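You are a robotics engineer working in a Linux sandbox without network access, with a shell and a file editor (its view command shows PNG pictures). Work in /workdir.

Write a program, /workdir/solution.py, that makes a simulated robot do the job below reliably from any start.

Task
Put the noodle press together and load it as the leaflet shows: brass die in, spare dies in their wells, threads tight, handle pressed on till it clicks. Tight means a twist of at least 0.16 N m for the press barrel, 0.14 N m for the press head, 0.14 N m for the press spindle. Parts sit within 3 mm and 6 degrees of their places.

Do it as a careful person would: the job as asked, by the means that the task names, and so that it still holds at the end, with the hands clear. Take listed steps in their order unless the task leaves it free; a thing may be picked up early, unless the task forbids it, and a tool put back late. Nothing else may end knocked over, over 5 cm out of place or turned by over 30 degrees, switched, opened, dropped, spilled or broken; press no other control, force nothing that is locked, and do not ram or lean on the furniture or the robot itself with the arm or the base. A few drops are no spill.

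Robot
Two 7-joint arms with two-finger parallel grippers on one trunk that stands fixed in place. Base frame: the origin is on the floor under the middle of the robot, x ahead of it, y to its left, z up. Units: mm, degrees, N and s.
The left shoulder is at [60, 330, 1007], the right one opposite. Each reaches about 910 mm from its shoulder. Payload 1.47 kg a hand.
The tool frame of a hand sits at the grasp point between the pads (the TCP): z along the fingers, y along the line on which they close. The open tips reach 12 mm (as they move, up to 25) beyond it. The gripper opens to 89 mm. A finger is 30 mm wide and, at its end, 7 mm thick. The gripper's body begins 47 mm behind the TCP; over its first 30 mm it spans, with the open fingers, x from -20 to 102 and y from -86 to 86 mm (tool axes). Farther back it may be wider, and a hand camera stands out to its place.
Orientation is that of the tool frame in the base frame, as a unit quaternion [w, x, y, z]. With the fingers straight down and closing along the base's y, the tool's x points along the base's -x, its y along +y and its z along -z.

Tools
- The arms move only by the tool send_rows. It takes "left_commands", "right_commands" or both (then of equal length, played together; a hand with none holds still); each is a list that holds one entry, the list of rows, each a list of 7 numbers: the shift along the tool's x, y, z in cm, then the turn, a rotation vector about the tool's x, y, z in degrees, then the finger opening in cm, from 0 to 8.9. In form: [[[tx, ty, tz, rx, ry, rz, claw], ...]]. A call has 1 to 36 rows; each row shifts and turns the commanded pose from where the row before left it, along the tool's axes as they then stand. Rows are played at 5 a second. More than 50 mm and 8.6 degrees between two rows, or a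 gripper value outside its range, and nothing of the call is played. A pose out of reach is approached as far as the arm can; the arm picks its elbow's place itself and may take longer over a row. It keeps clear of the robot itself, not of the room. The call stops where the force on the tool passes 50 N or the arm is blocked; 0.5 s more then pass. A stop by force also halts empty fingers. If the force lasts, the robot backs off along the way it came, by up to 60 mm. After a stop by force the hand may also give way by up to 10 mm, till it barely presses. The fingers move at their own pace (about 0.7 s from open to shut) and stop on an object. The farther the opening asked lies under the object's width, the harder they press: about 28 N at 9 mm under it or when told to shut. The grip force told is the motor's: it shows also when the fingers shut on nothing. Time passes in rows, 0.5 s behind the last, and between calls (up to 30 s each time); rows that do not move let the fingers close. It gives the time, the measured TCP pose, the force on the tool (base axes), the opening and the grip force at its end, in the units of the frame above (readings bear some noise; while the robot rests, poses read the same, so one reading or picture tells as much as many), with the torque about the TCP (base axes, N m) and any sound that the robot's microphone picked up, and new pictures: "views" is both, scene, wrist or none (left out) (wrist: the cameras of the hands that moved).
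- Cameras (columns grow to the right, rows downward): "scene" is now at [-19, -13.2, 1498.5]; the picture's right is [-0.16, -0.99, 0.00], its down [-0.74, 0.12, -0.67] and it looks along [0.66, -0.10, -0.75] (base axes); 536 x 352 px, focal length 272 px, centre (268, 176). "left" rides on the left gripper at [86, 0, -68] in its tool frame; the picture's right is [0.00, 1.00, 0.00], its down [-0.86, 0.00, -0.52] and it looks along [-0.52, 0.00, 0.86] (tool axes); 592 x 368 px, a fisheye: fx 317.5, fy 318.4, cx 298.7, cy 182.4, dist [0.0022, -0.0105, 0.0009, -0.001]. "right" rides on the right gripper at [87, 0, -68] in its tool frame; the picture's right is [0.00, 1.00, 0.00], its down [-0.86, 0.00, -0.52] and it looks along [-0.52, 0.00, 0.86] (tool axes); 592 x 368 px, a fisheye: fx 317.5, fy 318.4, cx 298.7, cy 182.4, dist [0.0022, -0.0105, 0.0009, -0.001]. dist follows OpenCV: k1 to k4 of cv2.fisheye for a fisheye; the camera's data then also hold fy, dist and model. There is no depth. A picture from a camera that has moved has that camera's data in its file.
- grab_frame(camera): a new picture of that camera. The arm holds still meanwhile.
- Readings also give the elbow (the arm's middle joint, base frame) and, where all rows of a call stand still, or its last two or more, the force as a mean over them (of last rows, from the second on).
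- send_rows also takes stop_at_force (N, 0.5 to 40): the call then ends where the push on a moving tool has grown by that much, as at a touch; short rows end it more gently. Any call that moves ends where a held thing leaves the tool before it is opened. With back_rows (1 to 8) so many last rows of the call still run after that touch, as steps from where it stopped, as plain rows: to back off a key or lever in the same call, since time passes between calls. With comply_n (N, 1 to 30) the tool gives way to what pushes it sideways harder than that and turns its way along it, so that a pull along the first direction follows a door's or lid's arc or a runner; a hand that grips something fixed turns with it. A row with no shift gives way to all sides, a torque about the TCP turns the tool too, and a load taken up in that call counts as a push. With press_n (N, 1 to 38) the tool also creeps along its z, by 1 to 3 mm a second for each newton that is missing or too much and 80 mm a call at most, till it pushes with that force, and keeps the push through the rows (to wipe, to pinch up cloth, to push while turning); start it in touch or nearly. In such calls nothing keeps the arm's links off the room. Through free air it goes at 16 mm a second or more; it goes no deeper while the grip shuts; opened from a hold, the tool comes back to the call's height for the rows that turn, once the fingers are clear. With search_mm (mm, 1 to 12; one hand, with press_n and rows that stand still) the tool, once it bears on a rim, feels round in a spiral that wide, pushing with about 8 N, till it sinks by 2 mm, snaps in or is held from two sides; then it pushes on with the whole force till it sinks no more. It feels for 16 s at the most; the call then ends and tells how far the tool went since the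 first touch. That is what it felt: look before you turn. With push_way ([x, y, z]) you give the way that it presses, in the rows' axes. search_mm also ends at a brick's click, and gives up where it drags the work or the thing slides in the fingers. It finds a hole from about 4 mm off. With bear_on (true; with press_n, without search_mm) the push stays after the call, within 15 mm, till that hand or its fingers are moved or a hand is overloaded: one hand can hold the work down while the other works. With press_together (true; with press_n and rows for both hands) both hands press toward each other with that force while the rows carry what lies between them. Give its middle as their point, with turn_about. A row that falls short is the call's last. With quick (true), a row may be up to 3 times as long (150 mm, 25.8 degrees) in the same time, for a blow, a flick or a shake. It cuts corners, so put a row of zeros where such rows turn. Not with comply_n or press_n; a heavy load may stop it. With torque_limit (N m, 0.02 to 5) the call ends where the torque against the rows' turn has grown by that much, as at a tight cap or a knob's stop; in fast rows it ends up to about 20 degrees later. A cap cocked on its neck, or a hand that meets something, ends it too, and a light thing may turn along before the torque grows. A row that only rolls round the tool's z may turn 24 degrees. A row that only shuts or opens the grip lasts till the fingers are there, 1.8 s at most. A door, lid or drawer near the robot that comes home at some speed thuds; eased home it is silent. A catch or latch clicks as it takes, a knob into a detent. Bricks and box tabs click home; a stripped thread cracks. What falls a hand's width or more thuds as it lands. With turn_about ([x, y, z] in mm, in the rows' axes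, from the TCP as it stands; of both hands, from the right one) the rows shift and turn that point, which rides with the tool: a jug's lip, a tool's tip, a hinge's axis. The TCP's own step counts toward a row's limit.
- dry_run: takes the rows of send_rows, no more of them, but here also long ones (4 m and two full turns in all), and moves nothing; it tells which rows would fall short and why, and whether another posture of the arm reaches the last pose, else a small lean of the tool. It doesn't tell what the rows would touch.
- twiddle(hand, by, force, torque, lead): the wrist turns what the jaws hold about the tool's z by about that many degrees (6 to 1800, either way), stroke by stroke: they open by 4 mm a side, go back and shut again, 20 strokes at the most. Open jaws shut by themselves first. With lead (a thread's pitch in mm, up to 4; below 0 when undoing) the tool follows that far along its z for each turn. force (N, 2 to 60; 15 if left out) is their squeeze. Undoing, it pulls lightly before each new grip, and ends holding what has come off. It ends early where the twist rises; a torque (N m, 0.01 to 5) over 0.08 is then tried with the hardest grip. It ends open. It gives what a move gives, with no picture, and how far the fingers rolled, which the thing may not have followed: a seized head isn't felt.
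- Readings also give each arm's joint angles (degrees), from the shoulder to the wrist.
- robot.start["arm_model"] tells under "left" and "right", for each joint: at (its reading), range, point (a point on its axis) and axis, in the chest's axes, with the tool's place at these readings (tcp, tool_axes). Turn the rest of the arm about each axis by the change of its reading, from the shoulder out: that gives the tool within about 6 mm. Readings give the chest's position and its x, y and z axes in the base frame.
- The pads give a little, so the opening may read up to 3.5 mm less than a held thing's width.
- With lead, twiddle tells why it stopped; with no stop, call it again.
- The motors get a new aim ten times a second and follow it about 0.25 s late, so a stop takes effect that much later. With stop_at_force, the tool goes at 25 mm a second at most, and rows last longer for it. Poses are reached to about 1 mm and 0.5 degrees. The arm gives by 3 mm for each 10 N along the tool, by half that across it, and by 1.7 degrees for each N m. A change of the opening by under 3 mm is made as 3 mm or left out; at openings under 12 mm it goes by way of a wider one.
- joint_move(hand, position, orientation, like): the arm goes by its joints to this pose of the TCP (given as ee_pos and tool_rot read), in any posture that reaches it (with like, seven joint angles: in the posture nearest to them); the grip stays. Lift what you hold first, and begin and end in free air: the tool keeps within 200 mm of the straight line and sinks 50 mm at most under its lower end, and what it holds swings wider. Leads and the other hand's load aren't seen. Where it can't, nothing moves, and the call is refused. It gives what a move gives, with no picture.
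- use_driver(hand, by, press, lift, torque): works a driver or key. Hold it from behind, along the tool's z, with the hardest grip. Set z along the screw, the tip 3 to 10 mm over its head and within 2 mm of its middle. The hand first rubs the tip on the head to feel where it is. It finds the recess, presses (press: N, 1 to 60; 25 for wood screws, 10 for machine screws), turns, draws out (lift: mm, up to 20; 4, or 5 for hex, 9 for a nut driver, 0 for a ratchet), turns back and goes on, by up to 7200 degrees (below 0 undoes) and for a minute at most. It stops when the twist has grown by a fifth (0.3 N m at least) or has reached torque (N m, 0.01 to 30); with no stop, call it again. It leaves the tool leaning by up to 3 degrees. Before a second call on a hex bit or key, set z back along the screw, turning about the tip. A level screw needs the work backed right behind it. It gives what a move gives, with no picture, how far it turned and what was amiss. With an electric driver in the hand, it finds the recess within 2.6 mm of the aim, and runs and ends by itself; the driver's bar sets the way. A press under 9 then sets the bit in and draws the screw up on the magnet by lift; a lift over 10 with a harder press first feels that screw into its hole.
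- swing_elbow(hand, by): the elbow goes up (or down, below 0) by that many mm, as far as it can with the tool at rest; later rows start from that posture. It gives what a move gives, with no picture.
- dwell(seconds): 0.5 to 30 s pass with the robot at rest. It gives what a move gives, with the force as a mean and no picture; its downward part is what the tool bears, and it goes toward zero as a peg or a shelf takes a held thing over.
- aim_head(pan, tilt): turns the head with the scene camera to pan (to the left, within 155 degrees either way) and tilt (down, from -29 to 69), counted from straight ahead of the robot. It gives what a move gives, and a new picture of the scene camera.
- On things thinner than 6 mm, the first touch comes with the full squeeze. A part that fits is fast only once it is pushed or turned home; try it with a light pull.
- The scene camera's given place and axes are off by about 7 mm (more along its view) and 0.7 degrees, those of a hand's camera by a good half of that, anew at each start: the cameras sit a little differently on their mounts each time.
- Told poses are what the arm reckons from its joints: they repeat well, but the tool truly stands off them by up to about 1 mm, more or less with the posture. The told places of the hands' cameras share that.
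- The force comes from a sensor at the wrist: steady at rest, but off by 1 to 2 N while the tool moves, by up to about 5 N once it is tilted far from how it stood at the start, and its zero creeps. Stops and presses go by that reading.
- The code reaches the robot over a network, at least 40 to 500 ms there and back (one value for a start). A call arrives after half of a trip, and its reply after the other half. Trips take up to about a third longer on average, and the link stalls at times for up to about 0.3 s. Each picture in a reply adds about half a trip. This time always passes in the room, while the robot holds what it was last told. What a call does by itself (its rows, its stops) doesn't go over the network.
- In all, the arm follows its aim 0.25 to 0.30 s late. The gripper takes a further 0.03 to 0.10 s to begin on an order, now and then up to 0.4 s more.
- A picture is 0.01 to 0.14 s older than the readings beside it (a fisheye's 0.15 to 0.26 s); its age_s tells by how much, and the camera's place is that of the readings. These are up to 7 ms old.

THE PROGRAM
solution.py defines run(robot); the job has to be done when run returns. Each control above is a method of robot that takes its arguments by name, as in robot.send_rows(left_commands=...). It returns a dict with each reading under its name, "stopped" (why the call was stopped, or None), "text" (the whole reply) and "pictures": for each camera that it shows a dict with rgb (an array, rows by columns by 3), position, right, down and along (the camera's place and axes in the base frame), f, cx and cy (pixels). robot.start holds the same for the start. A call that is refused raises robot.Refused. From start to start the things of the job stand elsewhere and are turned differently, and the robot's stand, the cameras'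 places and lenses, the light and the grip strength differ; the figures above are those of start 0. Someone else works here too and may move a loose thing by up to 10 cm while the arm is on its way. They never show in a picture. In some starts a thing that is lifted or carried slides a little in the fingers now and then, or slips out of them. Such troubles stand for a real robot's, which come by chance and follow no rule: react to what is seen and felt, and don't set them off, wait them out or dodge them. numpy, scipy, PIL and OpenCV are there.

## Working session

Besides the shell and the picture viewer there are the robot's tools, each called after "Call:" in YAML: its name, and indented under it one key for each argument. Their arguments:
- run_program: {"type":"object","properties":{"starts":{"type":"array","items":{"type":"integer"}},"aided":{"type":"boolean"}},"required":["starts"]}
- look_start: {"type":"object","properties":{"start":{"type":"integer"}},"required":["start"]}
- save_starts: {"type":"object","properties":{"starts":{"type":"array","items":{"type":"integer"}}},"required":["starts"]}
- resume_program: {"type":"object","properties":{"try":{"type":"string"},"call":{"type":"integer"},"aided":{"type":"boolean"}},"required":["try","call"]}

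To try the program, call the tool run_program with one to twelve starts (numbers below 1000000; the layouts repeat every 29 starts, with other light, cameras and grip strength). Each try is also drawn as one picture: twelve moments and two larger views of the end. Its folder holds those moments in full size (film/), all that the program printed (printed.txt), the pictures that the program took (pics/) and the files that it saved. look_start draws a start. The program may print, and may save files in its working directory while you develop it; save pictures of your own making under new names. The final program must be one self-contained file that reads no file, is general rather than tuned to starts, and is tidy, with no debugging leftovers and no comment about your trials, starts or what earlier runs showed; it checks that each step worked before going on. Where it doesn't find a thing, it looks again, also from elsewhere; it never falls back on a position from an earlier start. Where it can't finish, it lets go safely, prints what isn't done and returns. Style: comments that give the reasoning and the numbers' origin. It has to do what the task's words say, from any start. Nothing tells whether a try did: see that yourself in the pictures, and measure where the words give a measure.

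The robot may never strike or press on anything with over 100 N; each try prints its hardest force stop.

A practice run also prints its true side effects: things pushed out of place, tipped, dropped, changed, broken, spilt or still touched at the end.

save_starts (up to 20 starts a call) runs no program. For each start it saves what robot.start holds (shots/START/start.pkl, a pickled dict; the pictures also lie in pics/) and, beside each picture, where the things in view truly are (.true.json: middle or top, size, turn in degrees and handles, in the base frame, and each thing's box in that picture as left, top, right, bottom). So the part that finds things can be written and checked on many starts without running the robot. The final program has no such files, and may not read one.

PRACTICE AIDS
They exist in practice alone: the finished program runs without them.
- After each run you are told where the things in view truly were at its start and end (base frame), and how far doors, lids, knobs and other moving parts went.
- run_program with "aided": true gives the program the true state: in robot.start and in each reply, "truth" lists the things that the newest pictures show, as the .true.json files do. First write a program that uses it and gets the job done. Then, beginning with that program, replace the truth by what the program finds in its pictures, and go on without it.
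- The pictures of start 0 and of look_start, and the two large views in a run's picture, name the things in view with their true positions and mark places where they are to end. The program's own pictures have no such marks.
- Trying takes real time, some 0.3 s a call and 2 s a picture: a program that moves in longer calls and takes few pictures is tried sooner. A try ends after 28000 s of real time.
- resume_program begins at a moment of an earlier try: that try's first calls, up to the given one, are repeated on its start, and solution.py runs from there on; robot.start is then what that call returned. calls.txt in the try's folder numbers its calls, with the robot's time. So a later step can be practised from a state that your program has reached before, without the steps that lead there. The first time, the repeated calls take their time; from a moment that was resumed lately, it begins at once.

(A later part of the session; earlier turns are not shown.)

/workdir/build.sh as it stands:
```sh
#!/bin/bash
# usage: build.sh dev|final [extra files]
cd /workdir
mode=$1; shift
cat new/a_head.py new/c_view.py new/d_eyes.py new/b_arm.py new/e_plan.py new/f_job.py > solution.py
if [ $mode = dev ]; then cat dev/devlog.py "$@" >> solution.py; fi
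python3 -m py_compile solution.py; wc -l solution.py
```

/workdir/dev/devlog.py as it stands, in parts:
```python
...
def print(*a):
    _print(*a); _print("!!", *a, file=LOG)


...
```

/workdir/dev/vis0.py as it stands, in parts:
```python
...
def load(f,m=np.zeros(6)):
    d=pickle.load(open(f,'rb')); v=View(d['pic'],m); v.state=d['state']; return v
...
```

```bash
cd /workdir && cat new/d_eyes.py; cat dev/devlog.py dev/x2.py dev/ed.py
```

```text
def stamp(image, cell, pattern, ways):
    """Where on a map, and turned to which of `ways`, a pattern fits best: (score, row, column, way).
    The pattern is a sum of boxes (middle x, half x, half y, weight)."""
    size = int(max(np.hypot(abs(x) + dx, dy) for x, dx, dy, _ in pattern) / cell)
    around = lattice(*[np.arange(-size, size + 1) * cell] * 2, [0])
    best = []
    for way in ways:
        x, y, _ = (around @ turned(way * UP)).T
        kernel = sum(weight * ((np.abs(x - middle) < dx) & (np.abs(y) < dy))
                     for middle, dx, dy, weight in pattern).reshape(2 * size + 1, -1)
        scores = cv2.filter2D(np.float32(image), -1, kernel / kernel[kernel > 0].sum(),
                              borderType=cv2.BORDER_CONSTANT)
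        best.append((scores.max(), *np.unravel_index(scores.argmax(), scores.shape), way))
    return max(best)


class Eyes:
    """Keeps the bench up to date from pictures."""
    CELL = 3.0      # of the chart, which covers all of the table that the hands reach
    XS, YS = np.arange(400, 1100, CELL), np.arange(-720, 720, CELL)

    def __init__(self, bench):
        self.bench = bench
        self.fallen = set()     # parts that need not be upright on the table any more
        self.before = []        # views of the table from when the spindle was still in its holder

    # ---- the cameras ----

    @staticmethod
    def seat(views):
        """A camera's shift from its told seat, by where it sees its own fingers."""
        shifts = lattice(np.arange(-8, 8.1), np.arange(-8, 8.1), np.arange(-12, 12.1, 1.5))
        scores = sum(view.agreement(finger_edges(view.gap)[::3], view.hand, -shifts @ view.told.T, 2, False)[0]
                     for view in views)

        def mount(x):
            return np.r_[shifts[scores.argmax()] + x, 0, 0, 0]

        def scene(x):
            for view in views:
                view.mounted(mount(x))
            return [(view, lambda view=view: finger_edges(view.gap), view.hand) for view in views]

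        x = fit(scene, (5, 5, 5), (5, 3, 2))
        scene(x)
        return mount(x)

    def calibrate(self, views, mount):
        """The camera's mount and the stand's spot that suit the fingers and the stand in all of
        these views.  The spreads are those that the robot's description gives."""
        shape, stand, others = self.bench.press(), self.bench.stand, self.bench.tubes("stand")
        found = []
        for view in views:
            sight = Sight(shape, [view], others)
            own = sight.track(stand, 12, (3, 3, 3, 1))
            if sight.likeness(own)[0] < SEEN + 0.1:
                raise Trouble("the stand is no longer where it was")
            found += [view.snap(view.visible(shape, own, others, 2)[0], own, 2),
                      view.snap(finger_edges(view.gap), view.hand, 2)]

        def scene(x):
            at, rows = Spot.at(stand.foot + x[6:9], stand.way + x[9]), []
            for view in views:
                view.mounted(mount + x[:6])
                rows += [(view, lambda view=view: view.visible(shape, at, others, 2)[0], at),
                         (view, lambda view=view: finger_edges(view.gap), view.hand)]
            return rows

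        x = fit(scene, (3, 3, 3, 0.5, 0.5, 0.5, 5, 5, 5, 1), (12, 3, 2, 2), found)
        at = scene(x)[0][2]
        if min(Sight(shape, [view], others).likeness(at)[0] for view in views) < SEEN + 0.1:
            raise Trouble("the views of the stand do not agree")
        return mount + x[:6], at

    # ---- the whole table ----

    def survey(self, views):
        """The pictures are laid on the table's plane; their median is a chart of its colours."""
        bench = self.bench
        points = lattice(self.XS, self.YS, [bench.table + 7]).reshape(len(self.XS), len(self.YS), 3)
        chart = np.ma.median(np.ma.stack([view.tints(points) for view in views]), axis=0).filled(0)
        points = points - 7 * UP

        # The leaflet is a white card, so a long straight border between wood and white.  The
        # near part of the chart is left out, since the table's edge looks much the same.
        score, *cell, way = stamp(np.sign(chart[..., 2] - 0.15) * (points[..., 0] > 580), self.CELL,
                                  [(15, 15, LEAFLET[0], 1), (-15, 15, LEAFLET[0], -1)], range(-45, 46))
        bench.leaflet = Spot.at(points[tuple(cell)], way) if score > 1.2 else None      # of at most 2

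        # The stand is a green plate with wood all round it and a pale label on one side.
        sight = Sight(bench.press(), views, np.zeros((0, 8)))
        _, *cell, way = stamp(chart[..., 1] > 0.35, self.CELL, [
            (0, PLATE[0] + 12, PLATE[1] + 12, -1), (0, *PLATE[:2], 2), (*LABEL, -2)], range(-180, 180, 3))
        guesses = [Spot.at(points[tuple(cell)], way)] + [bench.stand] * (bench.stand is not None)
        stand = max((sight.track(guess, 8, (3, 3, 0, 3)) for guess in guesses),
                    key=lambda spot: sight.likeness(spot)[0])
        if sight.likeness(stand)[0] < SEEN:
            raise Trouble("the stand is not to be seen")
        bench.stand = stand

        # Whatever else stands out from the wood around it may be a part.
        ground = cv2.medianBlur(np.uint8(np.clip(chart * 100 + 128, 0, 255)), 45) / 100 - 1.28
        relief = cv2.GaussianBlur(np.linalg.norm((chart - ground) * (0.6, 1, 1), axis=2), (0, 0), 2)
        peaks = points[(relief == cv2.dilate(relief, np.ones((15, 15)))) & (relief > 0.08)]
        self.find_parts(views, peaks[(peaks[:, 0] > 470) & (peaks[:, 0] < 1000)])
        if "spindle" not in self.fallen:
            self.before = views

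    def past(self, name, sight):
        """The spindle's outline is faint, and little more than two straight lines, like that of the label
        or of the table's edge.  So what could be taken for it before it fell is counted against it."""
        return sight._replace(views=self.before * (name == "spindle"))

    def rate(self, name, sight, spot):
        """About 1 for a thing that shows its usual share of edges and has its usual colour."""
        usual, *colour = LOOKS[name]
        off = np.linalg.norm((sight.tint(spot) - colour) * (0.5, 1, 1)) / (0.7 + np.linalg.norm(colour))
        old = 0 if self.bench.in_holder(spot) else max(self.past(name, sight).likeness(spot)[0], 0)
        return min((sight.likeness(spot)[0] - old) / usual, 1) - 1.4 * off

    def find_parts(self, views, places):
        bench, kept = self.bench, {}
        for name, spot in bench.loose.items():
            sight = Sight(SHAPES[name], views, bench.tubes(name))
            spot = sight.track(spot, 5, (2, 2, 0, 3 * self.oblong(name, spot)))
            if self.rate(name, sight, spot) > 0.5:
                kept[name] = spot
        bench.loose = kept
        wanted = [name for name in LOOKS if name not in kept and name not in bench.fitted]
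        places = list(places[bench.room(places + 8 * UP) > 0])
        # The stand drowns on the chart whatever has fallen on or beside it.
        beside = list(bench.stand.place(np.vstack([lattice((-95, -32, 32, 95), range(-130, 131, 65), [0]),
                                                   lattice((-30, 30), (-68, 0, 68), [PLATE[2] + 1])])))

        found, others = [], bench.tubes()
        shifts = lattice(*[np.arange(-36, 37, 3.0)] * 2, [0])   # a peak may lie at a part's end
        for name in wanted:
            fallen, sight = name in self.fallen, Sight(SHAPES[name], views, others)
            tilts = (0, *PARTS[name].lies) if fallen else (0,)
            if name == "spindle":   # with one end on the stand's plate, it leans by up to 18 degrees
                tilts = (*tilts, 66, 102) * fallen
            for place, tilt in product(places + beside * fallen, tilts):
                ways = range(0, 360, 12) if tilt % 180 else range(0, 180, 12) if name == "handle" else [0]
                spots = [resting(name, place, way, tilt) for way in ways]
                old = self.past(name, sight).near(place).scores(spots, shifts)
                spot, rough = sight.near(place).search(spots, shifts, np.maximum(old, 0))
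                if rough > 0.4 * LOOKS[name][0]:
                    spot = sight.refine(spot, (3, 3, 3 * fallen, 5 * self.oblong(name, spot)))
                    found.append((self.rate(name, sight, spot), name, spot))
        # The surest first; nothing can lie where something else has been found.
        best = {}
        for score, name, spot in sorted(found, key=lambda row: -row[0]):
            if score > 0.2 and name not in best and bench.room(spot.place([SHAPES[name].middle]))[0] > 4:
                best[name], bench.loose[name] = score, spot

        # The spindle stands in its holder, and a part may have fallen onto its own opening.
        for name in wanted:
            spots = [bench.loose["holder"]] if name == "spindle" and "holder" in bench.loose else []
            if name in self.fallen:
                part = PARTS[name]
                heights = [part.rest if part.pitch else part.home] + [part.rim] * (name not in WELLS)
                spots += [Spot.at(bench.target(name, height)) for height in heights]
            for spot in spots:
                sight = Sight(SHAPES[name], views, bench.tubes(name))
                spot = sight.track(spot, 5, (2, 2, 0, 5 * self.oblong(name, spot)),
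                                   range(0, 180, 12) if name == "handle" else [0])
                score = self.rate(name, sight, spot)
                if score > best.get(name, 0.2):
                    best[name], bench.loose[name] = score, spot

    # ---- single things, from close by ----

    @staticmethod
    def oblong(name, spot):
        """Whether it can be seen which way the thing points."""
        return name == "handle" or 1 < spot.tilt < 179

    def locate(self, view, name, span):
        """A loose part's spot, and its likeness there."""
        spot, shape = self.bench.loose[name], SHAPES[name]
        oblong = self.oblong(name, spot)
        if name == "spindle" and self.bench.in_holder(spot):
            shape = Shape(np.vstack([shape.tubes, SHAPES["holder"].tubes]))     # which shows better
        sight = Sight(shape, [view], self.bench.tubes(name, "holder"))
        # The wide search keeps a part that has been moved a little from passing for one that has not.
        spots = [sight.track(spot, reach, (3, 3, 0, 5 * oblong), range(-42, 43, 7) if oblong else [0])
                 for reach in {min(span, 6), span}]
        return max(((spot, sight.likeness(spot)[0]) for spot in spots), key=lambda row: row[1])

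    def refit(self, view, hold=None):
        """Measure the press anew, from where the hand works on it."""
        bench = self.bench
        others = bench.tubes("stand")
        if hold is not None:
            others = np.vstack([others, hold.spot(view.hand).tubes(SHAPES[hold.part.name])])
        sight = Sight(bench.press(), [view], others)
        stand = sight.track(bench.stand, 8, (3, 3, 0, 1))
        if sight.likeness(stand)[0] < SEEN:
            raise Trouble("the press is no longer where it was")
        bench.stand = stand

    def slide(self, view, hold):
        """The hold as it is now.  One picture tells nothing of depth, so this rests on a part
        sliding downward; what is under 2.5 mm is the picture's own doubt, and is left to touch."""
        name, spot = hold.part.name, hold.spot(view.hand)
        sight = Sight(SHAPES[name], [view], np.zeros((0, 8)))
        found = sight.refine(sight.search([spot], np.arange(-17, 4, 0.5)[:, None] * UP)[0], (0, 0, 3))
        # What lies below the part is round too, so the new place has to show it clearly better.
        better = sight.likeness(found)[0] > max(SEEN, sight.likeness(spot)[0] + 0.08)
        return hold.measured(view.hand, found) if better and spot.foot[2] - found.foot[2] > 2.5 else hold

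    def study(self, views, name):
        """Measure a fallen part in all its freedoms, since it may lean on something."""
        bench, shape, spot = self.bench, SHAPES[name], self.bench.loose[name]
        sight = Sight(shape, views, bench.tubes(name, "holder"))
        turns = range(-90, 91, 10) if self.oblong(name, spot) else [0]
        spot = sight.track(spot, 10, (3, 3, 3, 5 * self.oblong(name, spot)), turns)
        tips = [tip * unit(way) for tip in range(0, 181, 15)
                for way in spaced(0, 360, 16 / (np.sin(np.radians(tip)) + 0.04))]
        shifts = lattice(*[np.arange(-10.5, 11, 1.5)] * 2, np.arange(-20, 20.1, 2))
        rough = sorted((sight.search([sight.stepped(spot, 0, tip)], shifts)[0] for tip in tips), key=sight.evidence)
        spot = max((sight.refine(start, (3, 3, 3, 3, 8, 8)) for start in [spot] + rough[-15:]), key=sight.evidence)
        if spot.tilt > 90 and not PARTS[name].pitch:    # it has the same outline either way up
            spot = sight.stepped(spot, 0, 180 * spot.axes[:, 0])
        if sight.likeness(spot)[0] < 0.5 * LOOKS[name][0]:
            raise Trouble(f"the {name} is no longer where it was")
        middle, flat = spot.place(shape.middle), bench.settled(name, spot)
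        off, slant = (middle - flat.place(shape.middle))[2], abs(spot.tilt - flat.tilt)
        if name == "handle" and flat.tilt % 180 == 0:
            # Its hub's top is plain.  Lying on its side it is stood on end just as if upside down.
            plain = np.mean([self.face(view, middle + 10 * UP, 7)[0] for view in views]) < 0.085
            flat = bench.settled(name, Spot.at(middle + (-10 if plain else 10) * UP, flat.way, 0 if plain else 180))
        if slant > 20:
            bench.loose[name] = Spot.at(spot.foot, bearing(spot.axes[:, 2]), spot.tilt)
        else:       # a slight slant rights itself when the part is set down; heights are good to 3 mm
            bench.loose[name] = flat.moved(off * (abs(off) > 4 or slant > 8) * UP)

    @staticmethod
    def face(view, top, half):
        """How spotted and how red the level square round this point is."""
        steps = np.arange(-half, half + 0.1, 0.5)
        tints = view.tints(top + lattice(steps, steps, [0]).reshape(len(steps), -1, 3)).data
        light = cv2.GaussianBlur(tints[..., 0], (0, 0), 1.5)
        return np.std(light - cv2.GaussianBlur(light, (0, 0), 6)), -np.median(tints[..., 1])

    def seated(self, view, name):
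        """Whether a part is seen in its place.  An empty opening is as round as the part, so its
        face has to tell: dies have holes, the piston is red, and none is green like the stand.
        The bounds lie about midway between the faces that they tell apart."""
        bench, part = self.bench, PARTS[name]
        bench.fitted.pop(name, None)
        spot = Spot.at(bench.target(name, part.home))
        sight = Sight(SHAPES[name], [view], bench.tubes(name))
        found = sight.track(spot, 6, (2, 2, 0, 0))
        spotted, red = self.face(view, found.foot + part.height * UP, 13)
        if (sight.likeness(found)[0] < 0.5 * LOOKS[name][0] or red < -0.3
                or (spotted > 0.038, red > 0.1) != (name.endswith("die"), name == "piston")):
            return False
        # Tubes centre their parts; a shallow well may not.  The task allows 3 mm.
        if name in WELLS and np.linalg.norm(found.foot - spot.foot) > 2.5:
            bench.loose[name] = found
            return False
        bench.fit(name, part.home)
        return True


# ======== development logging (not part of the final program) ========
import pickle, sys, time, os
LOG = open("log.txt", "w", buffering=1)
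np.set_printoptions(suppress=True, precision=1, linewidth=250, floatmode="fixed")
LONG = {"stand": "noodle press stand", "barrel": "press barrel", "dough": "dough roll", "piston": "press piston",
        "head": "press head", "spindle": "press spindle", "handle": "press handle"}
SHORT = {v: k for k, v in LONG.items()}
TRUE, COUNT, JOB, T0 = {}, [0], [], time.time()
_print = print


def print(*a):
    _print(*a); _print("!!", *a, file=LOG)


def log(*a): _print(*a, file=LOG)


def caller():
    f, out, name = sys._getframe(2), [], ""
    while f:
        if isinstance(f.f_locals.get("self"), Job) and f.f_code.co_name not in ("attempt", "work", "run", "w"):
            out.append(f.f_code.co_name)
            if not name: name = f.f_locals["part"].name if isinstance(f.f_locals.get("part"), Part) else f.f_locals.get("name", "") if f.f_code.co_name == "examine" else ""
        f = f.f_back
    return [o for o in out if o[0] != "<"], name


def err(name, spot):
    t = TRUE.get(name)
    if not t: return ""
    h = 60 if name == "stand" else PARTS[name].height
    e = spot.place(h / 2 * UP) - t["centre"]
    return f"err{e}" + (f" tilt {spot.tilt:.0f}/{t['tilt']} way {spot.way:.0f}/{t['yaw']}" if t["tilt"] > 2 or spot.tilt > 2 or name == "handle" else "")


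def _look(self):
    r = self.robot.grab_frame(camera=self.side)
    pic = r["pictures"][self.side]
    truth = {SHORT.get(t["name"], t["name"]): t for t in r.get("truth", [])}
    who, name = caller()
    for n, t in truth.items():
        if n in TRUE and n != name and np.linalg.norm(np.subtract(t["centre"], TRUE[n]["centre"])) > 4:
            log("   TRUTH MOVED", n, TRUE[n]["centre"], t["centre"], t["tilt"])
    TRUE.update(truth)
    COUNT[0] += 1
    f = f"v{COUNT[0]:03d}_{self.side[0]}_{who[0]}_{name.replace(' ', '_')}"
    cv2.imwrite(f + ".png", pic["rgb"][..., ::-1])
    b = JOB[0].bench
    hold = self.hold and (self.hold.part.name, *self.hold[1:])
    pickle.dump(dict(pic={k: v for k, v in pic.items() if k != "rgb"}, truth=truth, known=dict(TRUE), side=self.side, tag=who[0] + " " + name,
                     tcp=tuple(self.hand()), gap=float(self.read("finger_gap")), hold=hold, mount=self.mount, table=b.table,
                     stand=b.stand and tuple(b.stand), leaflet=b.leaflet and tuple(b.leaflet), loose={k: tuple(v) for k, v in b.loose.items()},
                     fitted={k: tuple(v) for k, v in b.fitted.items()}, fallen=set(JOB[0].eyes.fallen), twists=dict(JOB[0].twists),
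                     mounts=[a.mount for a in JOB[0].arms], tables=dict(JOB[0].tables), calls=CALLS[0]), open(f + ".pkl", "wb"))
    LAST[0] = f
    return View(pic, self.hand().foot, float(self.read("finger_gap")), np.zeros(6) if self.mount is None else self.mount)


LAST, CALLS = [""], [0]
Arm.look = _look


def after(cls, name, tell):
    old = getattr(cls, name)

    def w(self, *a, **k):
        t = time.time()
        out = old(self, *a, **k)
        s = tell(self, out, *a, **k)
        if s: log(s + (f" [{time.time() - t:.0f}s]" if time.time() - t > 3 and cls is not Arm else ""))
        return out
    setattr(cls, name, w)


def _play(self, out, poses, gap=None, rest=0, **o):
    who, name = caller()
    r, now = self.reply, self.now()
    if who[0] == "travel" and not out: return
    s = (f" {'<'.join(who[:2])} t{r['t']:.0f} {self.side[0]} n{len(poses)} h{now.heading:.0f} l{now.lean:.0f} d{self.hand().foot - self.aim.foot} F{self.force()} "
         f"Tz{self.read('torque')[2]:.2f} g{self.read('finger_gap')}/{self.read('finger_force'):.0f}")
    if self.hold is not None: s += f" foot{JOB[0].foot_height(self):.1f}"
    return s + f" {(out or '')[out.find(':') + 1 if out else 0:][:50]} {r.get('heard') or ''}"


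after(Arm, "play", _play)
_like = Sight.likeness
LK = [0]


def _lk(self, spot):
    out = _like(self, spot); LK[0] = out[0]; return out


Sight.likeness = _lk
after(Eyes, "locate", lambda s, o, v, n, sp: f"* {LAST[0]} locate lk{o[1]:.2f} {err(n, o[0])}")
after(Eyes, "refit", lambda s, o, v, h=None: f"* {LAST[0]} refit lk{LK[0]:.2f} {err('stand', s.bench.stand)}")
after(Eyes, "slide", lambda s, o, v, h: f"* {LAST[0]} slide lk{LK[0]:.2f} by{o.foot - h.foot} {err(h.part.name, o.spot(v.hand))}")
after(Eyes, "seated", lambda s, o, v, n: f"* {LAST[0]} seated {o} lk{LK[0]:.2f} true {TRUE.get(n, {}).get('centre')} {TRUE.get(n, {}).get('tilt')} stand {TRUE.get('stand', {}).get('centre')}")
after(Eyes, "calibrate", lambda s, o, v, m: f"* calibrate n{len(v)} mount{o[0]} {err('stand', o[1])} z{o[1].foot[2]:.1f}")
after(Eyes, "survey", lambda s, o, v: f"* {LAST[0]} survey stand {s.bench.stand.foot} {err('stand', s.bench.stand)} leaflet {s.bench.leaflet and s.bench.leaflet.foot}\n" + "\n".join(
    f"     {n} {p.foot} t{p.tilt:.0f} {err(n, p)}" for n, p in s.bench.loose.items()))
_plan = lambda s, o, p, *a: f"* plan {p.name} " + (f"{o.arm.side} lean{o.hold.lean:.0f} tilt{o.tilt} take{o.take} foot{o.hold.foot} put{o.put.p} h{o.put.heading:.0f} l{o.put.lean:.0f} sw{o.sweep}" if o else "NONE") + f" real{time.time() - T0:.0f}"
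after(Planner, "carry", _plan)
after(Planner, "in_place", _plan)
after(Job, "tighten", lambda s, o, *a: f"* tighten zero {a[2]:.2f} {a[3]} {s.twists.get(a[3], 0):.3f}")
_init = Job.__init__


def _job_init(self, robot):
    JOB.append(self)
    TRUE.update({SHORT.get(t["name"], t["name"]): t for t in robot.start.get("truth", [])})
    _init(self, robot)


Job.__init__ = _job_init
after(Eyes, "study", lambda s, o, v, n: f"* {LAST[0]} study n{len(v)} lk{LK[0]:.2f} {s.bench.loose[n].foot} {err(n, s.bench.loose[n])}")

# ======== fault injection (practice only): lets a carried part go at a random row ========
_RNG = [None]
_DROPS = {}
P_DROP = 0.45
_travel = Job.travel


def _travel_drop(self, arm, goal, gap=None):
    if _RNG[0] is None:
        _RNG[0] = np.random.default_rng(int(abs(self.robot.start["left_ee_pos"][0]) * 1000))
    rng = _RNG[0]
    who = caller()[0]
    if arm.hold is None or _DROPS.get(arm.hold.part.name, 0) >= 1 or "fetch" not in who or "stand_up" in who:
        return _travel(self, arm, goal, gap)
    name = arm.hold.part.name
    _DROPS[name] = 1
    if rng.random() > P_DROP:
        return _travel(self, arm, goal, gap)
    ways = route(self.bench, arm, goal, arm.gap)
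    k = int(rng.integers(1, len(ways) + 1))
    hold, shut = arm.hold, arm.gap
    poses, before = [], arm.aimed()
    for b in ways[:k + 1]:
        rows = max(np.linalg.norm(b.p - before.p) / 45, np.hypot(b.heading - before.heading, b.lean - before.lean) / 8)
        poses += [before.toward(b, s) for s in spaced(0, 1, 1 / max(rows, 1))]
        before = b
    rows, (p, axes) = [], arm.aim
    for i, pose in enumerate(poses):
        shift, turn = np.round(axes.T @ (pose.p - p), 1), np.round(rotvec(axes.T @ pose.axes), 2)
        rows.append([*(shift / 10).tolist(), *turn.tolist(), float(shut if i < len(poses) - 1 else hold.part.width + 6) / 10])
        p, axes = p + axes @ shift, axes @ turned(turn)
    rows += [[0.0] * 6 + [float(hold.part.width + 6) / 10]] * 3 + [[0.0] * 6 + [float(shut) / 10]] * 3
    for first in range(0, len(rows), 36):
        arm.take(self.robot.send_rows(**{f"{arm.side}_commands": [rows[first:first + 36]]}))
    arm.sync()
    log(f"## INJECT {name} at {k}/{len(ways)} foot {hold.spot(arm.hand()).foot} rel {self.bench.stand.local(hold.spot(arm.hand()).foot)} {arm.reply.get('heard') or ''}")
    arm.check_hold()
    return _travel(self, arm, goal, gap)


Job.travel = _travel_drop
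def sub(f,a,b):
    f='/workdir/new/'+{'a':'a_head','b':'b_arm','c':'c_view','d':'d_eyes','e':'e_plan','f':'f_job'}[f]+'.py'
    s=open(f).read(); assert s.count(a)==1,(f,s.count(a),a); open(f,'w').write(s.replace(a,b))
def between(f,a,z,b):
    """replace from the start of a up to (not including) z"""
    f='/workdir/new/'+{'a':'a_head','b':'b_arm','c':'c_view','d':'d_eyes','e':'e_plan','f':'f_job'}[f]+'.py'
    s=open(f).read(); assert s.count(a)==1,(f,s.count(a),a); i=s.index(a); j=s.index(z,i) if z else len(s); open(f,'w').write(s[:i]+b+s[j:])
```

```bash
cd /workdir && ./build.sh final && cat dev/t28.py; python3 -c "
import pickle,numpy as np
np.set_printoptions(suppress=True,precision=2,linewidth=200)
s=pickle.load(open('shots/0/start.pkl','rb'))
for side in ('left','right'):
    m=s['arm_model'][side]
    for k,v in m.items(): print(side,k,np.array(v))
"
```

```text
1760 solution.py
from t14 import *
s=pickle.load(open('/workdir/shots/0/start.pkl','rb')); m=s['arm_model']['left']
P=np.array(m['point']); print(P, np.linalg.norm(np.diff(P,axis=0),axis=1))
j=setup(0); L,R=j.arms
def bend(arm,pose):
    z=pose.axes[:,2]; w=pose.p-247*z-arm.shoulder
    off=w-(w@z)[...,None]*z; w=w-76*off/np.linalg.norm(off,axis=-1,keepdims=True)
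    d=np.linalg.norm(w,axis=-1); a,b=A
    dip=np.arccos(np.clip((d*d+b*b-a*a)/(2*b*d),-1,1))-np.arcsin(w[...,2]/d)
    h=w[...,:2]/np.linalg.norm(w[...,:2],axis=-1,keepdims=True)
    return np.degrees(np.arcsin(-(h@z[:2])*np.sin(dip)-z[2]*np.cos(dip))),np.degrees(dip)
A=(np.linalg.norm(P[3]-P[0]),np.linalg.norm(P[5]-P[3])); print(A)
print('home 37',bend(L,j.home(L)))
print('49: 62.7/-34',bend(L,Pose(np.array([709.2,-47.2,907.8]),30,34)))
for ahead, aside in ((0, 0), (-40, 50), (0, -40)):
  for arm in j.arms: print([bend(arm,Pose(j.bench.point(600 + ahead, arm.sign * (y + aside) - 50, 280),0,lean))[0].round() for y, lean in ((50, 50), (160, 36), (270, 50), (380, 36))])
for x in (550,600,700,800):
  out=[]
  for lean in (30,40,50,60):
    point=np.array([x,100,745.]); heading=L.radial(point); ahead = View.SEAT + 190 * np.array([-0.45, 0, 0.89])
    out.append(bend(L,Pose(point - tool(heading, lean) @ ahead, heading, lean))[0].round()); out.append(bend(L,Pose(point+20*UP, heading, lean))[0].round())
  print(x,out)
left at [-32.67 -15.01  -1.35 113.11  -0.36  81.95 146.03]
left range [[-175.  175.]
 [-116.  118.]
 [-175.  175.]
 [  -3.  181.]
 [-175.  175.]
 [ -95.  178.]
 [-175.  175.]]
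left point [[ 60.  330.    0. ]
 [ 60.  330.    0. ]
 [ -3.9 289.  283. ]
 [ 38.1 317.4 296.6]
 [328.3 513.2 325.1]
 [328.3 513.2 325.1]
 [391.3 555.6 228. ]]
left axis [[ 0.    0.   -1.  ]
 [-0.54  0.84  0.  ]
 [ 0.22  0.14 -0.97]
 [-0.56  0.83 -0.01]
 [-0.82 -0.55  0.14]
 [-0.56  0.83  0.  ]
 [ 0.    0.    1.  ]]
left slides [False False False False False False False]
left tcp [391.1 555.5  78.2]
left tool_axes [[-1.  0.  0.]
 [ 0.  1. -0.]
 [-0. -0. -1.]]
right at [  64.23  -38.5   -46.38  128.63  -27.07   81.06 -150.69]
right range [[-175.  175.]
 [-116.  118.]
 [-175.  175.]
 [  -3.  181.]
 [-175.  175.]
 [ -95.  178.]
 [-175.  175.]]
right point [[  60.  -330.     0. ]
 [  60.  -330.     0. ]
 [ -19.3 -494.3  229.3]
 [  27.2 -485.3  251.8]
 [ 348.9 -345.2  267.6]
 [ 348.9 -345.2  267.6]
 [ 415.3 -307.8  170.8]]
right axis [[ 0.    0.    1.  ]
 [-0.9   0.43  0.  ]
 [-0.27 -0.56  0.78]
 [-0.37  0.81  0.45]
 [ 0.86  0.48 -0.15]
 [-0.49  0.87  0.  ]
 [ 0.    0.   -1.  ]]
right slides [False False False False False False False]
right tcp [ 415.5 -307.5   21. ]
right tool_axes [[-1.  0. -0.]
 [ 0.  1.  0.]
 [ 0.  0. -1.]]
```

```bash
cd /workdir && head -c 3000 runs/056_start50/calls.txt; ls runs/056_start50 | head -20; cat dev/lib.py; cat dev/t14.py
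```

```text
1 3.5 s joint_move
2 7.0 s joint_move
3 10.4 s send_rows
4 10.6 s grab_frame
5 12.7 s send_rows
6 12.9 s grab_frame
7 15.0 s send_rows
8 15.2 s grab_frame
9 17.3 s send_rows
10 17.5 s grab_frame
11 19.6 s send_rows
12 21.5 s send_rows
13 21.7 s grab_frame
14 23.8 s send_rows
15 24.0 s grab_frame
16 26.1 s send_rows
17 26.3 s grab_frame
18 28.4 s send_rows
19 28.6 s grab_frame
20 48.4 s send_rows
21 51.9 s send_rows
22 52.1 s grab_frame
23 55.4 s send_rows
24 55.6 s grab_frame
25 58.8 s send_rows
26 59.0 s grab_frame
27 61.7 s send_rows
28 62.0 s grab_frame
29 64.5 s send_rows
30 64.7 s grab_frame
31 67.8 s send_rows
32 68.0 s grab_frame
33 73.8 s send_rows
34 79.1 s send_rows
35 79.3 s grab_frame
36 82.8 s send_rows
37 83.1 s grab_frame
38 86.4 s send_rows
39 86.6 s grab_frame
40 89.2 s send_rows
41 89.4 s grab_frame
42 91.7 s send_rows
43 91.9 s grab_frame
44 95.3 s send_rows
45 95.5 s grab_frame
46 101.4 s send_rows
47 104.8 s joint_move
48 108.8 s send_rows
49 109.1 s grab_frame
50 111.7 s send_rows
51 111.9 s grab_frame
52 113.4 s send_rows
53 115.4 s send_rows
54 116.5 s send_rows
55 118.5 s send_rows
56 118.8 s grab_frame
57 120.5 s send_rows
58 124.0 s send_rows
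59 125.2 s dwell
60 126.8 s send_rows
61 128.9 s send_rows
62 133.0 s send_rows
63 133.3 s grab_frame
64 135.5 s send_rows
65 135.7 s grab_frame
66 137.8 s send_rows
67 138.0 s grab_frame
68 140.1 s send_rows
69 140.3 s grab_frame
70 142.3 s send_rows
71 144.8 s joint_move
72 146.6 s send_rows
73 146.8 s grab_frame
74 149.0 s send_rows
75 149.2 s grab_frame
76 151.3 s send_rows
77 151.5 s grab_frame
78 153.6 s send_rows
79 153.8 s grab_frame
80 175.5 s send_rows
81 175.7 s grab_frame
82 179.2 s send_rows
83 179.5 s grab_frame
84 183.6 s send_rows
85 185.9 s send_rows
86 187.3 s send_rows
87 190.0 s send_rows
88 191.5 s send_rows
89 192.9 s send_rows
90 194.7 s send_rows
91 194.9 s grab_frame
92 197.0 s send_rows
93 197.2 s grab_frame
94 199.3 s send_rows
95 199.5 s grab_frame
96 201.6 s send_rows
97 201.8 s grab_frame
98 203.9 s send_rows
99 207.8 s joint_move
100 209.6 s send_rows
101 209.8 s grab_frame
102 211.9 s send_rows
103 212.1 s grab_frame
104 214.2 s send_rows
105 214.4 s grab_frame
106 216.5 s send_rows
107 216.7 s grab_frame
108 223.7 s send_rows
109 223.9 s grab_frame
110 227.5 s send_rows
111 227.7 s grab_frame
112 231.9 s send_rows
113 232.1 s grab_frame
114 243.0 s send_rows
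115 245.4 s joint_move
116 249.5 s send_rows
117 249.7 s grab_frame
118 252.2 s send_rows
119 252.4 s grab_frame
120 254.0 s send_rows
121 255.9 s send_rows
122 257.6 s send_rows
123 257.9 s grab_frame
124 259.6 s send_rows
125 262.6 s send_rows
126 262.8 s grab_frame
127 264.6 s send_rows
128 265.7 s send_rows
129 266.9 s send_rows
130 269.0 s send_rows
131 270.6 s send_rows
132 272.3 s send_rows
133 274.1 s send_rows
134 274.3 s grab_frame
135 278.8 s send_rows
136 281.2 s send_rows
137 281.4 s grab_frame
138 283.8 s send_rows
139 284.0 s grab_frame
140 285.5 s send_rows
141 288.3 s send_rows
calls.txt
film
film.png
log.txt
pics
printed.txt
solution.py
v001_r_survey_.pkl
v001_r_survey_.png
v002_r_survey_.pkl
v002_r_survey_.png
v003_r_survey_.pkl
v003_r_survey_.png
v004_r_survey_.pkl
v004_r_survey_.png
v005_l_survey_.pkl
v005_l_survey_.png
v006_l_survey_.pkl
v006_l_survey_.png
v007_l_survey_.pkl
import pickle, glob, time, sys, os
for f in os.environ.get('MODS','a_head c_view d_eyes b_arm e_plan f_job').split(): exec(compile(open(f'/workdir/new/{f}.py').read(), f, 'exec'))
np.set_printoptions(suppress=True, precision=2, linewidth=200)
NONE = np.zeros((0, 8))
def load(f, mount=np.zeros(6)):
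    d = pickle.load(open(f, 'rb')); pic = dict(d['pic']); pic['rgb'] = cv2.imread(f[:-3] + 'png')[..., ::-1]
    v = View(pic, d['tcp'][0], d['gap'], mount); v.d = d; v.f = f
    return v
def views(run, pat, mounts=None):
    return [load(f, mounts[f.split('/')[-1][5]] if mounts else np.zeros(6)) for f in sorted(glob.glob(f'/workdir/runs/{run}/v*{pat}.pkl'))]
def draw(v, items, sc=2, crop=None, text=''):
    im = cv2.resize(np.ascontiguousarray(v.picture['rgb'][..., ::-1]), None, fx=sc, fy=sc, interpolation=cv2.INTER_CUBIC)
    allp=[]
    for name, spot, *others in items:
        e = finger_edges(v.gap)[::3] if isinstance(name,str) and name=='fingers' else v.visible(SHAPES[name] if isinstance(name,str) else name, spot, others[0] if others else NONE, 3)[0]
        for u in v.traced(e, spot)[0]:
            cv2.circle(im, (int(round((u.real + .5) * sc - .5)), int(round((u.imag + .5) * sc - .5))), 1, (255, 255, 0), -1); allp.append(u)
    if crop:
        c=np.mean(allp)*sc if allp else 300+200j; im=cv2.copyMakeBorder(im,crop,crop,crop,crop,0); im=im[int(c.imag)+crop//2:int(c.imag)+crop//2+crop,int(c.real)+crop//2:int(c.real)+crop//2+crop].copy()
    t=v.f[14:-4].replace('start','')
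    for i,s in enumerate([t,text]):
        cv2.putText(im, s, (3, 13+15*i), 0, .42, (0, 0, 0), 3); cv2.putText(im, s, (3, 13+15*i), 0, .42, (0, 255, 255), 1)
    return im
def sheet(ims, cols, out='/tmp/m.png'):
    ims=list(ims)
    while len(ims) % cols: ims.append(0 * ims[0])
    cv2.imwrite(out, np.vstack([np.hstack(ims[i:i + cols]) for i in range(0, len(ims), cols)]))
def true_spot(t, name):
    h = 60 if name == 'stand' else PARTS[name].height
    return Spot.at(np.array(t['centre']) - h / 2 * UP, t['yaw'] + (90 if name == 'stand' else 0))
RUNS=[f'028_start{i}' for i in range(100,112)]
def state(f):
    """(view, bench, hold) as they were when this picture was taken"""
    f = glob.glob('/workdir/runs/' + f + '*.pkl')[0] if not f.endswith('.pkl') else f
    d = pickle.load(open(f, 'rb')); v = load(f, d['mount'] if d['mount'] is not None else np.zeros(6))
    b = Bench(); b.table = d['table']; b.stand = d['stand'] and Spot(*d['stand']); b.leaflet = d['leaflet'] and Spot(*d['leaflet'])
    b.loose = {k: Spot(*s) for k, s in d['loose'].items()}; b.fitted = {k: Spot(*s) for k, s in d['fitted'].items()}
    return v, b, d['hold'] and Hold(PARTS[d['hold'][0]], *d['hold'][1:])
from lib import *
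L=pickle.load(open('/workdir/dev/layouts.pkl','rb'))
LONG = {"stand": "noodle press stand", "barrel": "press barrel", "dough": "dough roll", "piston": "press piston","head": "press head", "spindle": "press spindle", "handle": "press handle"}
class R: pass
def setup(i):
    r=R(); r.start=pickle.load(open(f'/workdir/shots/{i}/start.pkl','rb')); j=Job(r); b=j.bench; K=L[i]
    b.stand=true_spot(K[LONG['stand']],'stand'); b.loose={n:true_spot(K[LONG.get(n,n)],n) for n in PARTS}; b.loose['holder']=b.loose['spindle']
    b.leaflet=Spot.at((max(K[LONG['handle']]['centre'][0]+45,K[LONG['head']]['centre'][0]+45,b.stand.foot[0]+130),-80,735),0)
    return j
def put(arm,pose):
    q=Rotation.from_matrix(pose.axes).as_quat(); arm.reply=dict(arm.reply); arm.reply[arm.side+'_ee_pos']=pose.p; arm.reply[arm.side+'_tool_rot']=[q[3],*q[:3]]; arm.sync()
if __name__=='__main__':
  for i in range(int(sys.argv[1]),29,2):
    j=setup(i); b=j.bench; out=[]; tp=tr=0; worst=99
    for a in j.arms: put(a,j.home(a))
    def go(arm,pose,gap):
        global tr,worst
        t0=time.time()
        try:
            ways=route(b,arm,pose,gap)
            balls=np.vstack([hand_balls(arm.hold.part.width), arm.hold.balls()]) if arm.hold else hand_balls(gap)
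            worst=min([worst]+[b.clearance(w,balls)[0] for w in ways[1:-1]])
        except Trouble as e: out.append('ROUTE!')
        tr+=time.time()-t0; put(arm,pose); arm.gap=gap
    for n,part in PARTS.items():
        t0=time.time(); p=j.planner.carry(part,True); tp+=time.time()-t0
        if p is None: out.append(n+' FAIL'); b.fit(n,part.home); continue
        arm=p.arm; g=p.grasp(b.loose[n]); s=f"{n[:3]} {arm.side[0]}{p.hold.lean:+d} {g.heading-arm.radial(g.p):+.0f} {p.sweep or round(p.put.heading-arm.radial(p.put.p))}"+(f" o{p.opening:.0f}" if n=='handle' else '')
        go(arm,j.backed(arm,g.moved(p.rise()),80),p.opening); go(arm,g.moved(p.rise()),p.opening)
        del b.loose[n]; arm.hold=p.hold; put(arm,g.moved((11+17*(n=="spindle"))*UP))
        go(arm,p.hold.pose(b.target(n,part.rim+14),p.put.heading),0)
        arm.hold=None; b.fit(n,part.home,p.put.heading-60); put(arm,p.put.moved(p.rise())); arm.gap=part.width+12
        if part.pitch:
            q=j.planner.in_place(part,arm); s+=f">{q.arm.side[0]}{q.hold.lean}/{q.sweep}"
        go(arm,j.home(arm),60); out.append(s)
    print(i,'|'.join(out),f'{tp:.0f}s {tr:.0f}s room {worst:.0f}')
```

```bash
cd /workdir && for r in 057_start49 058_start50 059_start51; do echo == $r; cat runs/$r/printed.txt | head -40; done; cat runs/059_start51/solution.py | head -40
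```

```text
== 057_start49
t: 140.5
left_ee_pos: [709.2, -47.2, 907.8]
left_tool_rot: [-0.077, 0.921, 0.249, 0.29]
left_contact_force: [-0.2, 1.1, 6.7]
left_mean force: [-0.21, 1.12, 6.21]
left_torque: [0.02, -0.07, 0.02]
left_finger_gap: 53.1
left_finger_force: 26.1
left_joint angles: [40.2, 54.3, -3.1, 53.7, -33.9, 62.7, 82.3]
left_elbow: [266.9, 158.8, 1136.1]
right_ee_pos: [539.8, -419.8, 975.2]
right_tool_rot: [0.001, 0.985, 0.0, 0.174]
right_contact_force: [0.3, -0.6, -0.3]
right_mean force: [0.33, -0.57, -0.34]
right_torque: [0.08, 0.03, 0.03]
right_finger_gap: 60.0
right_finger_force: 0.1
right_joint angles: [-10.8, -9.2, -0.9, 132.4, 6.2, 37.4, -16.1]
right_elbow: [64.9, -332.0, 1304.8]
left joints allow a turn about the tool's z of: [260.0, -100.0]
chest position: [-0.1, 0.2, 1007.1]
chest axes: [[1.0, 0.0, 0.0001], [0.0, 1.0, 0.0], [-0.0001, 0.0, 1.0]]
head pan, tilt: [-18.8, 50.0]
[[-175.0, 175.0], [-116.0, 118.0], [-175.0, 175.0], [-3.0, 181.0], [-175.0, 175.0], [-95.0, 178.0], [-175.0, 175.0]]
[[-175.0, 175.0], [-116.0, 118.0], [-175.0, 175.0], [-3.0, 181.0], [-175.0, 175.0], [-95.0, 178.0], [-175.0, 175.0]]
every row is in reach
== 058_start50
t: 183.6
left_ee_pos: [644.8, 37.0, 867.8]
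left_tool_rot: [0.093, 0.866, -0.456, 0.183]
left_contact_force: [-0.3, 0.1, 0.3]
left_torque: [-0.01, -0.02, 0.03]
left_finger_gap: 59.8
left_finger_force: 0.0
left_joint angles: [-146.7, -72.1, 120.3, 33.5, -106.2, -74.4, 126.7]
left_elbow: [324.8, 210.0, 1071.9]
left hand out of reach, approached as far as the arm can: row 8 (row 8: the arm is stretched; short by 16.0 mm and 5.0 degrees)
right_ee_pos: [539.9, -419.9, 974.2]
right_tool_rot: [0.001, 0.985, 0.001, 0.174]
right_contact_force: [1.0, 0.4, -0.5]
right_torque: [-0.06, 0.13, -0.02]
right_finger_gap: 59.8
right_finger_force: 0.1
right_joint angles: [-11.1, -9.2, -0.6, 132.6, 6.3, 37.1, -16.3]
right_elbow: [64.9, -332.2, 1304.9]
left joints allow a turn about the tool's z of: [310.0, -50.0]
chest position: [-0.0, 0.1, 1006.9]
chest axes: [[1.0, 0.0, 0.0], [0.0, 1.0, 0.0], [0.0, 0.0, 1.0]]
head pan, tilt: [-0.7, 47.5]
[[-175.0, 175.0], [-116.0, 118.0], [-175.0, 175.0], [-3.0, 181.0], [-175.0, 175.0], [-95.0, 178.0], [-175.0, 175.0]]
[[-175.0, 175.0], [-116.0, 118.0], [-175.0, 175.0], [-3.0, 181.0], [-175.0, 175.0], [-95.0, 178.0], [-175.0, 175.0]]
every row is in reach
== 059_start51
t: 717.5
left_ee_pos: [540.0, 420.1, 973.5]
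left_tool_rot: [0.0, 0.985, -0.003, 0.174]
left_contact_force: [-0.2, 0.2, -0.5]
left_torque: [0.0, -0.03, 0.03]
left_finger_gap: 60.5
left_finger_force: 0.1
left_joint angles: [-19.9, -9.1, 7.8, 132.4, 9.0, 37.3, -18.6]
left_elbow: [67.0, 325.1, 1304.9]
right_ee_pos: [642.9, -148.3, 850.8]
right_tool_rot: [-0.012, 0.986, 0.143, 0.086]
right_contact_force: [0.3, -0.6, 0.0]
right_torque: [0.06, 0.03, 0.03]
right_finger_gap: 45.7
right_finger_force: 27.9
right_joint angles: [9.9, 73.4, 49.2, 25.6, 131.2, -79.5, -167.2]
right_elbow: [339.1, -241.1, 1058.0]
right hand out of reach, approached as far as the arm can: row 7 (row 7: the arm is stretched; short by 6.0 mm and 0.0 degrees)
right joints allow a turn about the tool's z of: [340.0, -10.0]
chest position: [-0.1, 0.1, 1007.1]
chest axes: [[1.0, 0.0, 0.0], [0.0, 1.0, 0.0], [0.0, 0.0, 1.0]]
head pan, tilt: [-5.4, 47.4]
[[-175.0, 175.0], [-116.0, 118.0], [-175.0, 175.0], [-3.0, 181.0], [-175.0, 175.0], [-95.0, 178.0], [-175.0, 175.0]]
[[-175.0, 175.0], [-116.0, 118.0], [-175.0, 175.0], [-3.0, 181.0], [-175.0, 175.0], [-95.0, 178.0], [-175.0, 175.0]]
every row is in reach
def run(robot):
    print(robot.start["text"])
    for s in ("left","right"): print(robot.start["arm_model"][s]["range"] if "arm_model" in robot.start else "")
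    for side in ("left",):
        print(robot.dry_run(**{side+"_commands":[[[0,0,-2,0,0,0,5],[0,0,-2,0,0,0,5]]]})["text"])
```

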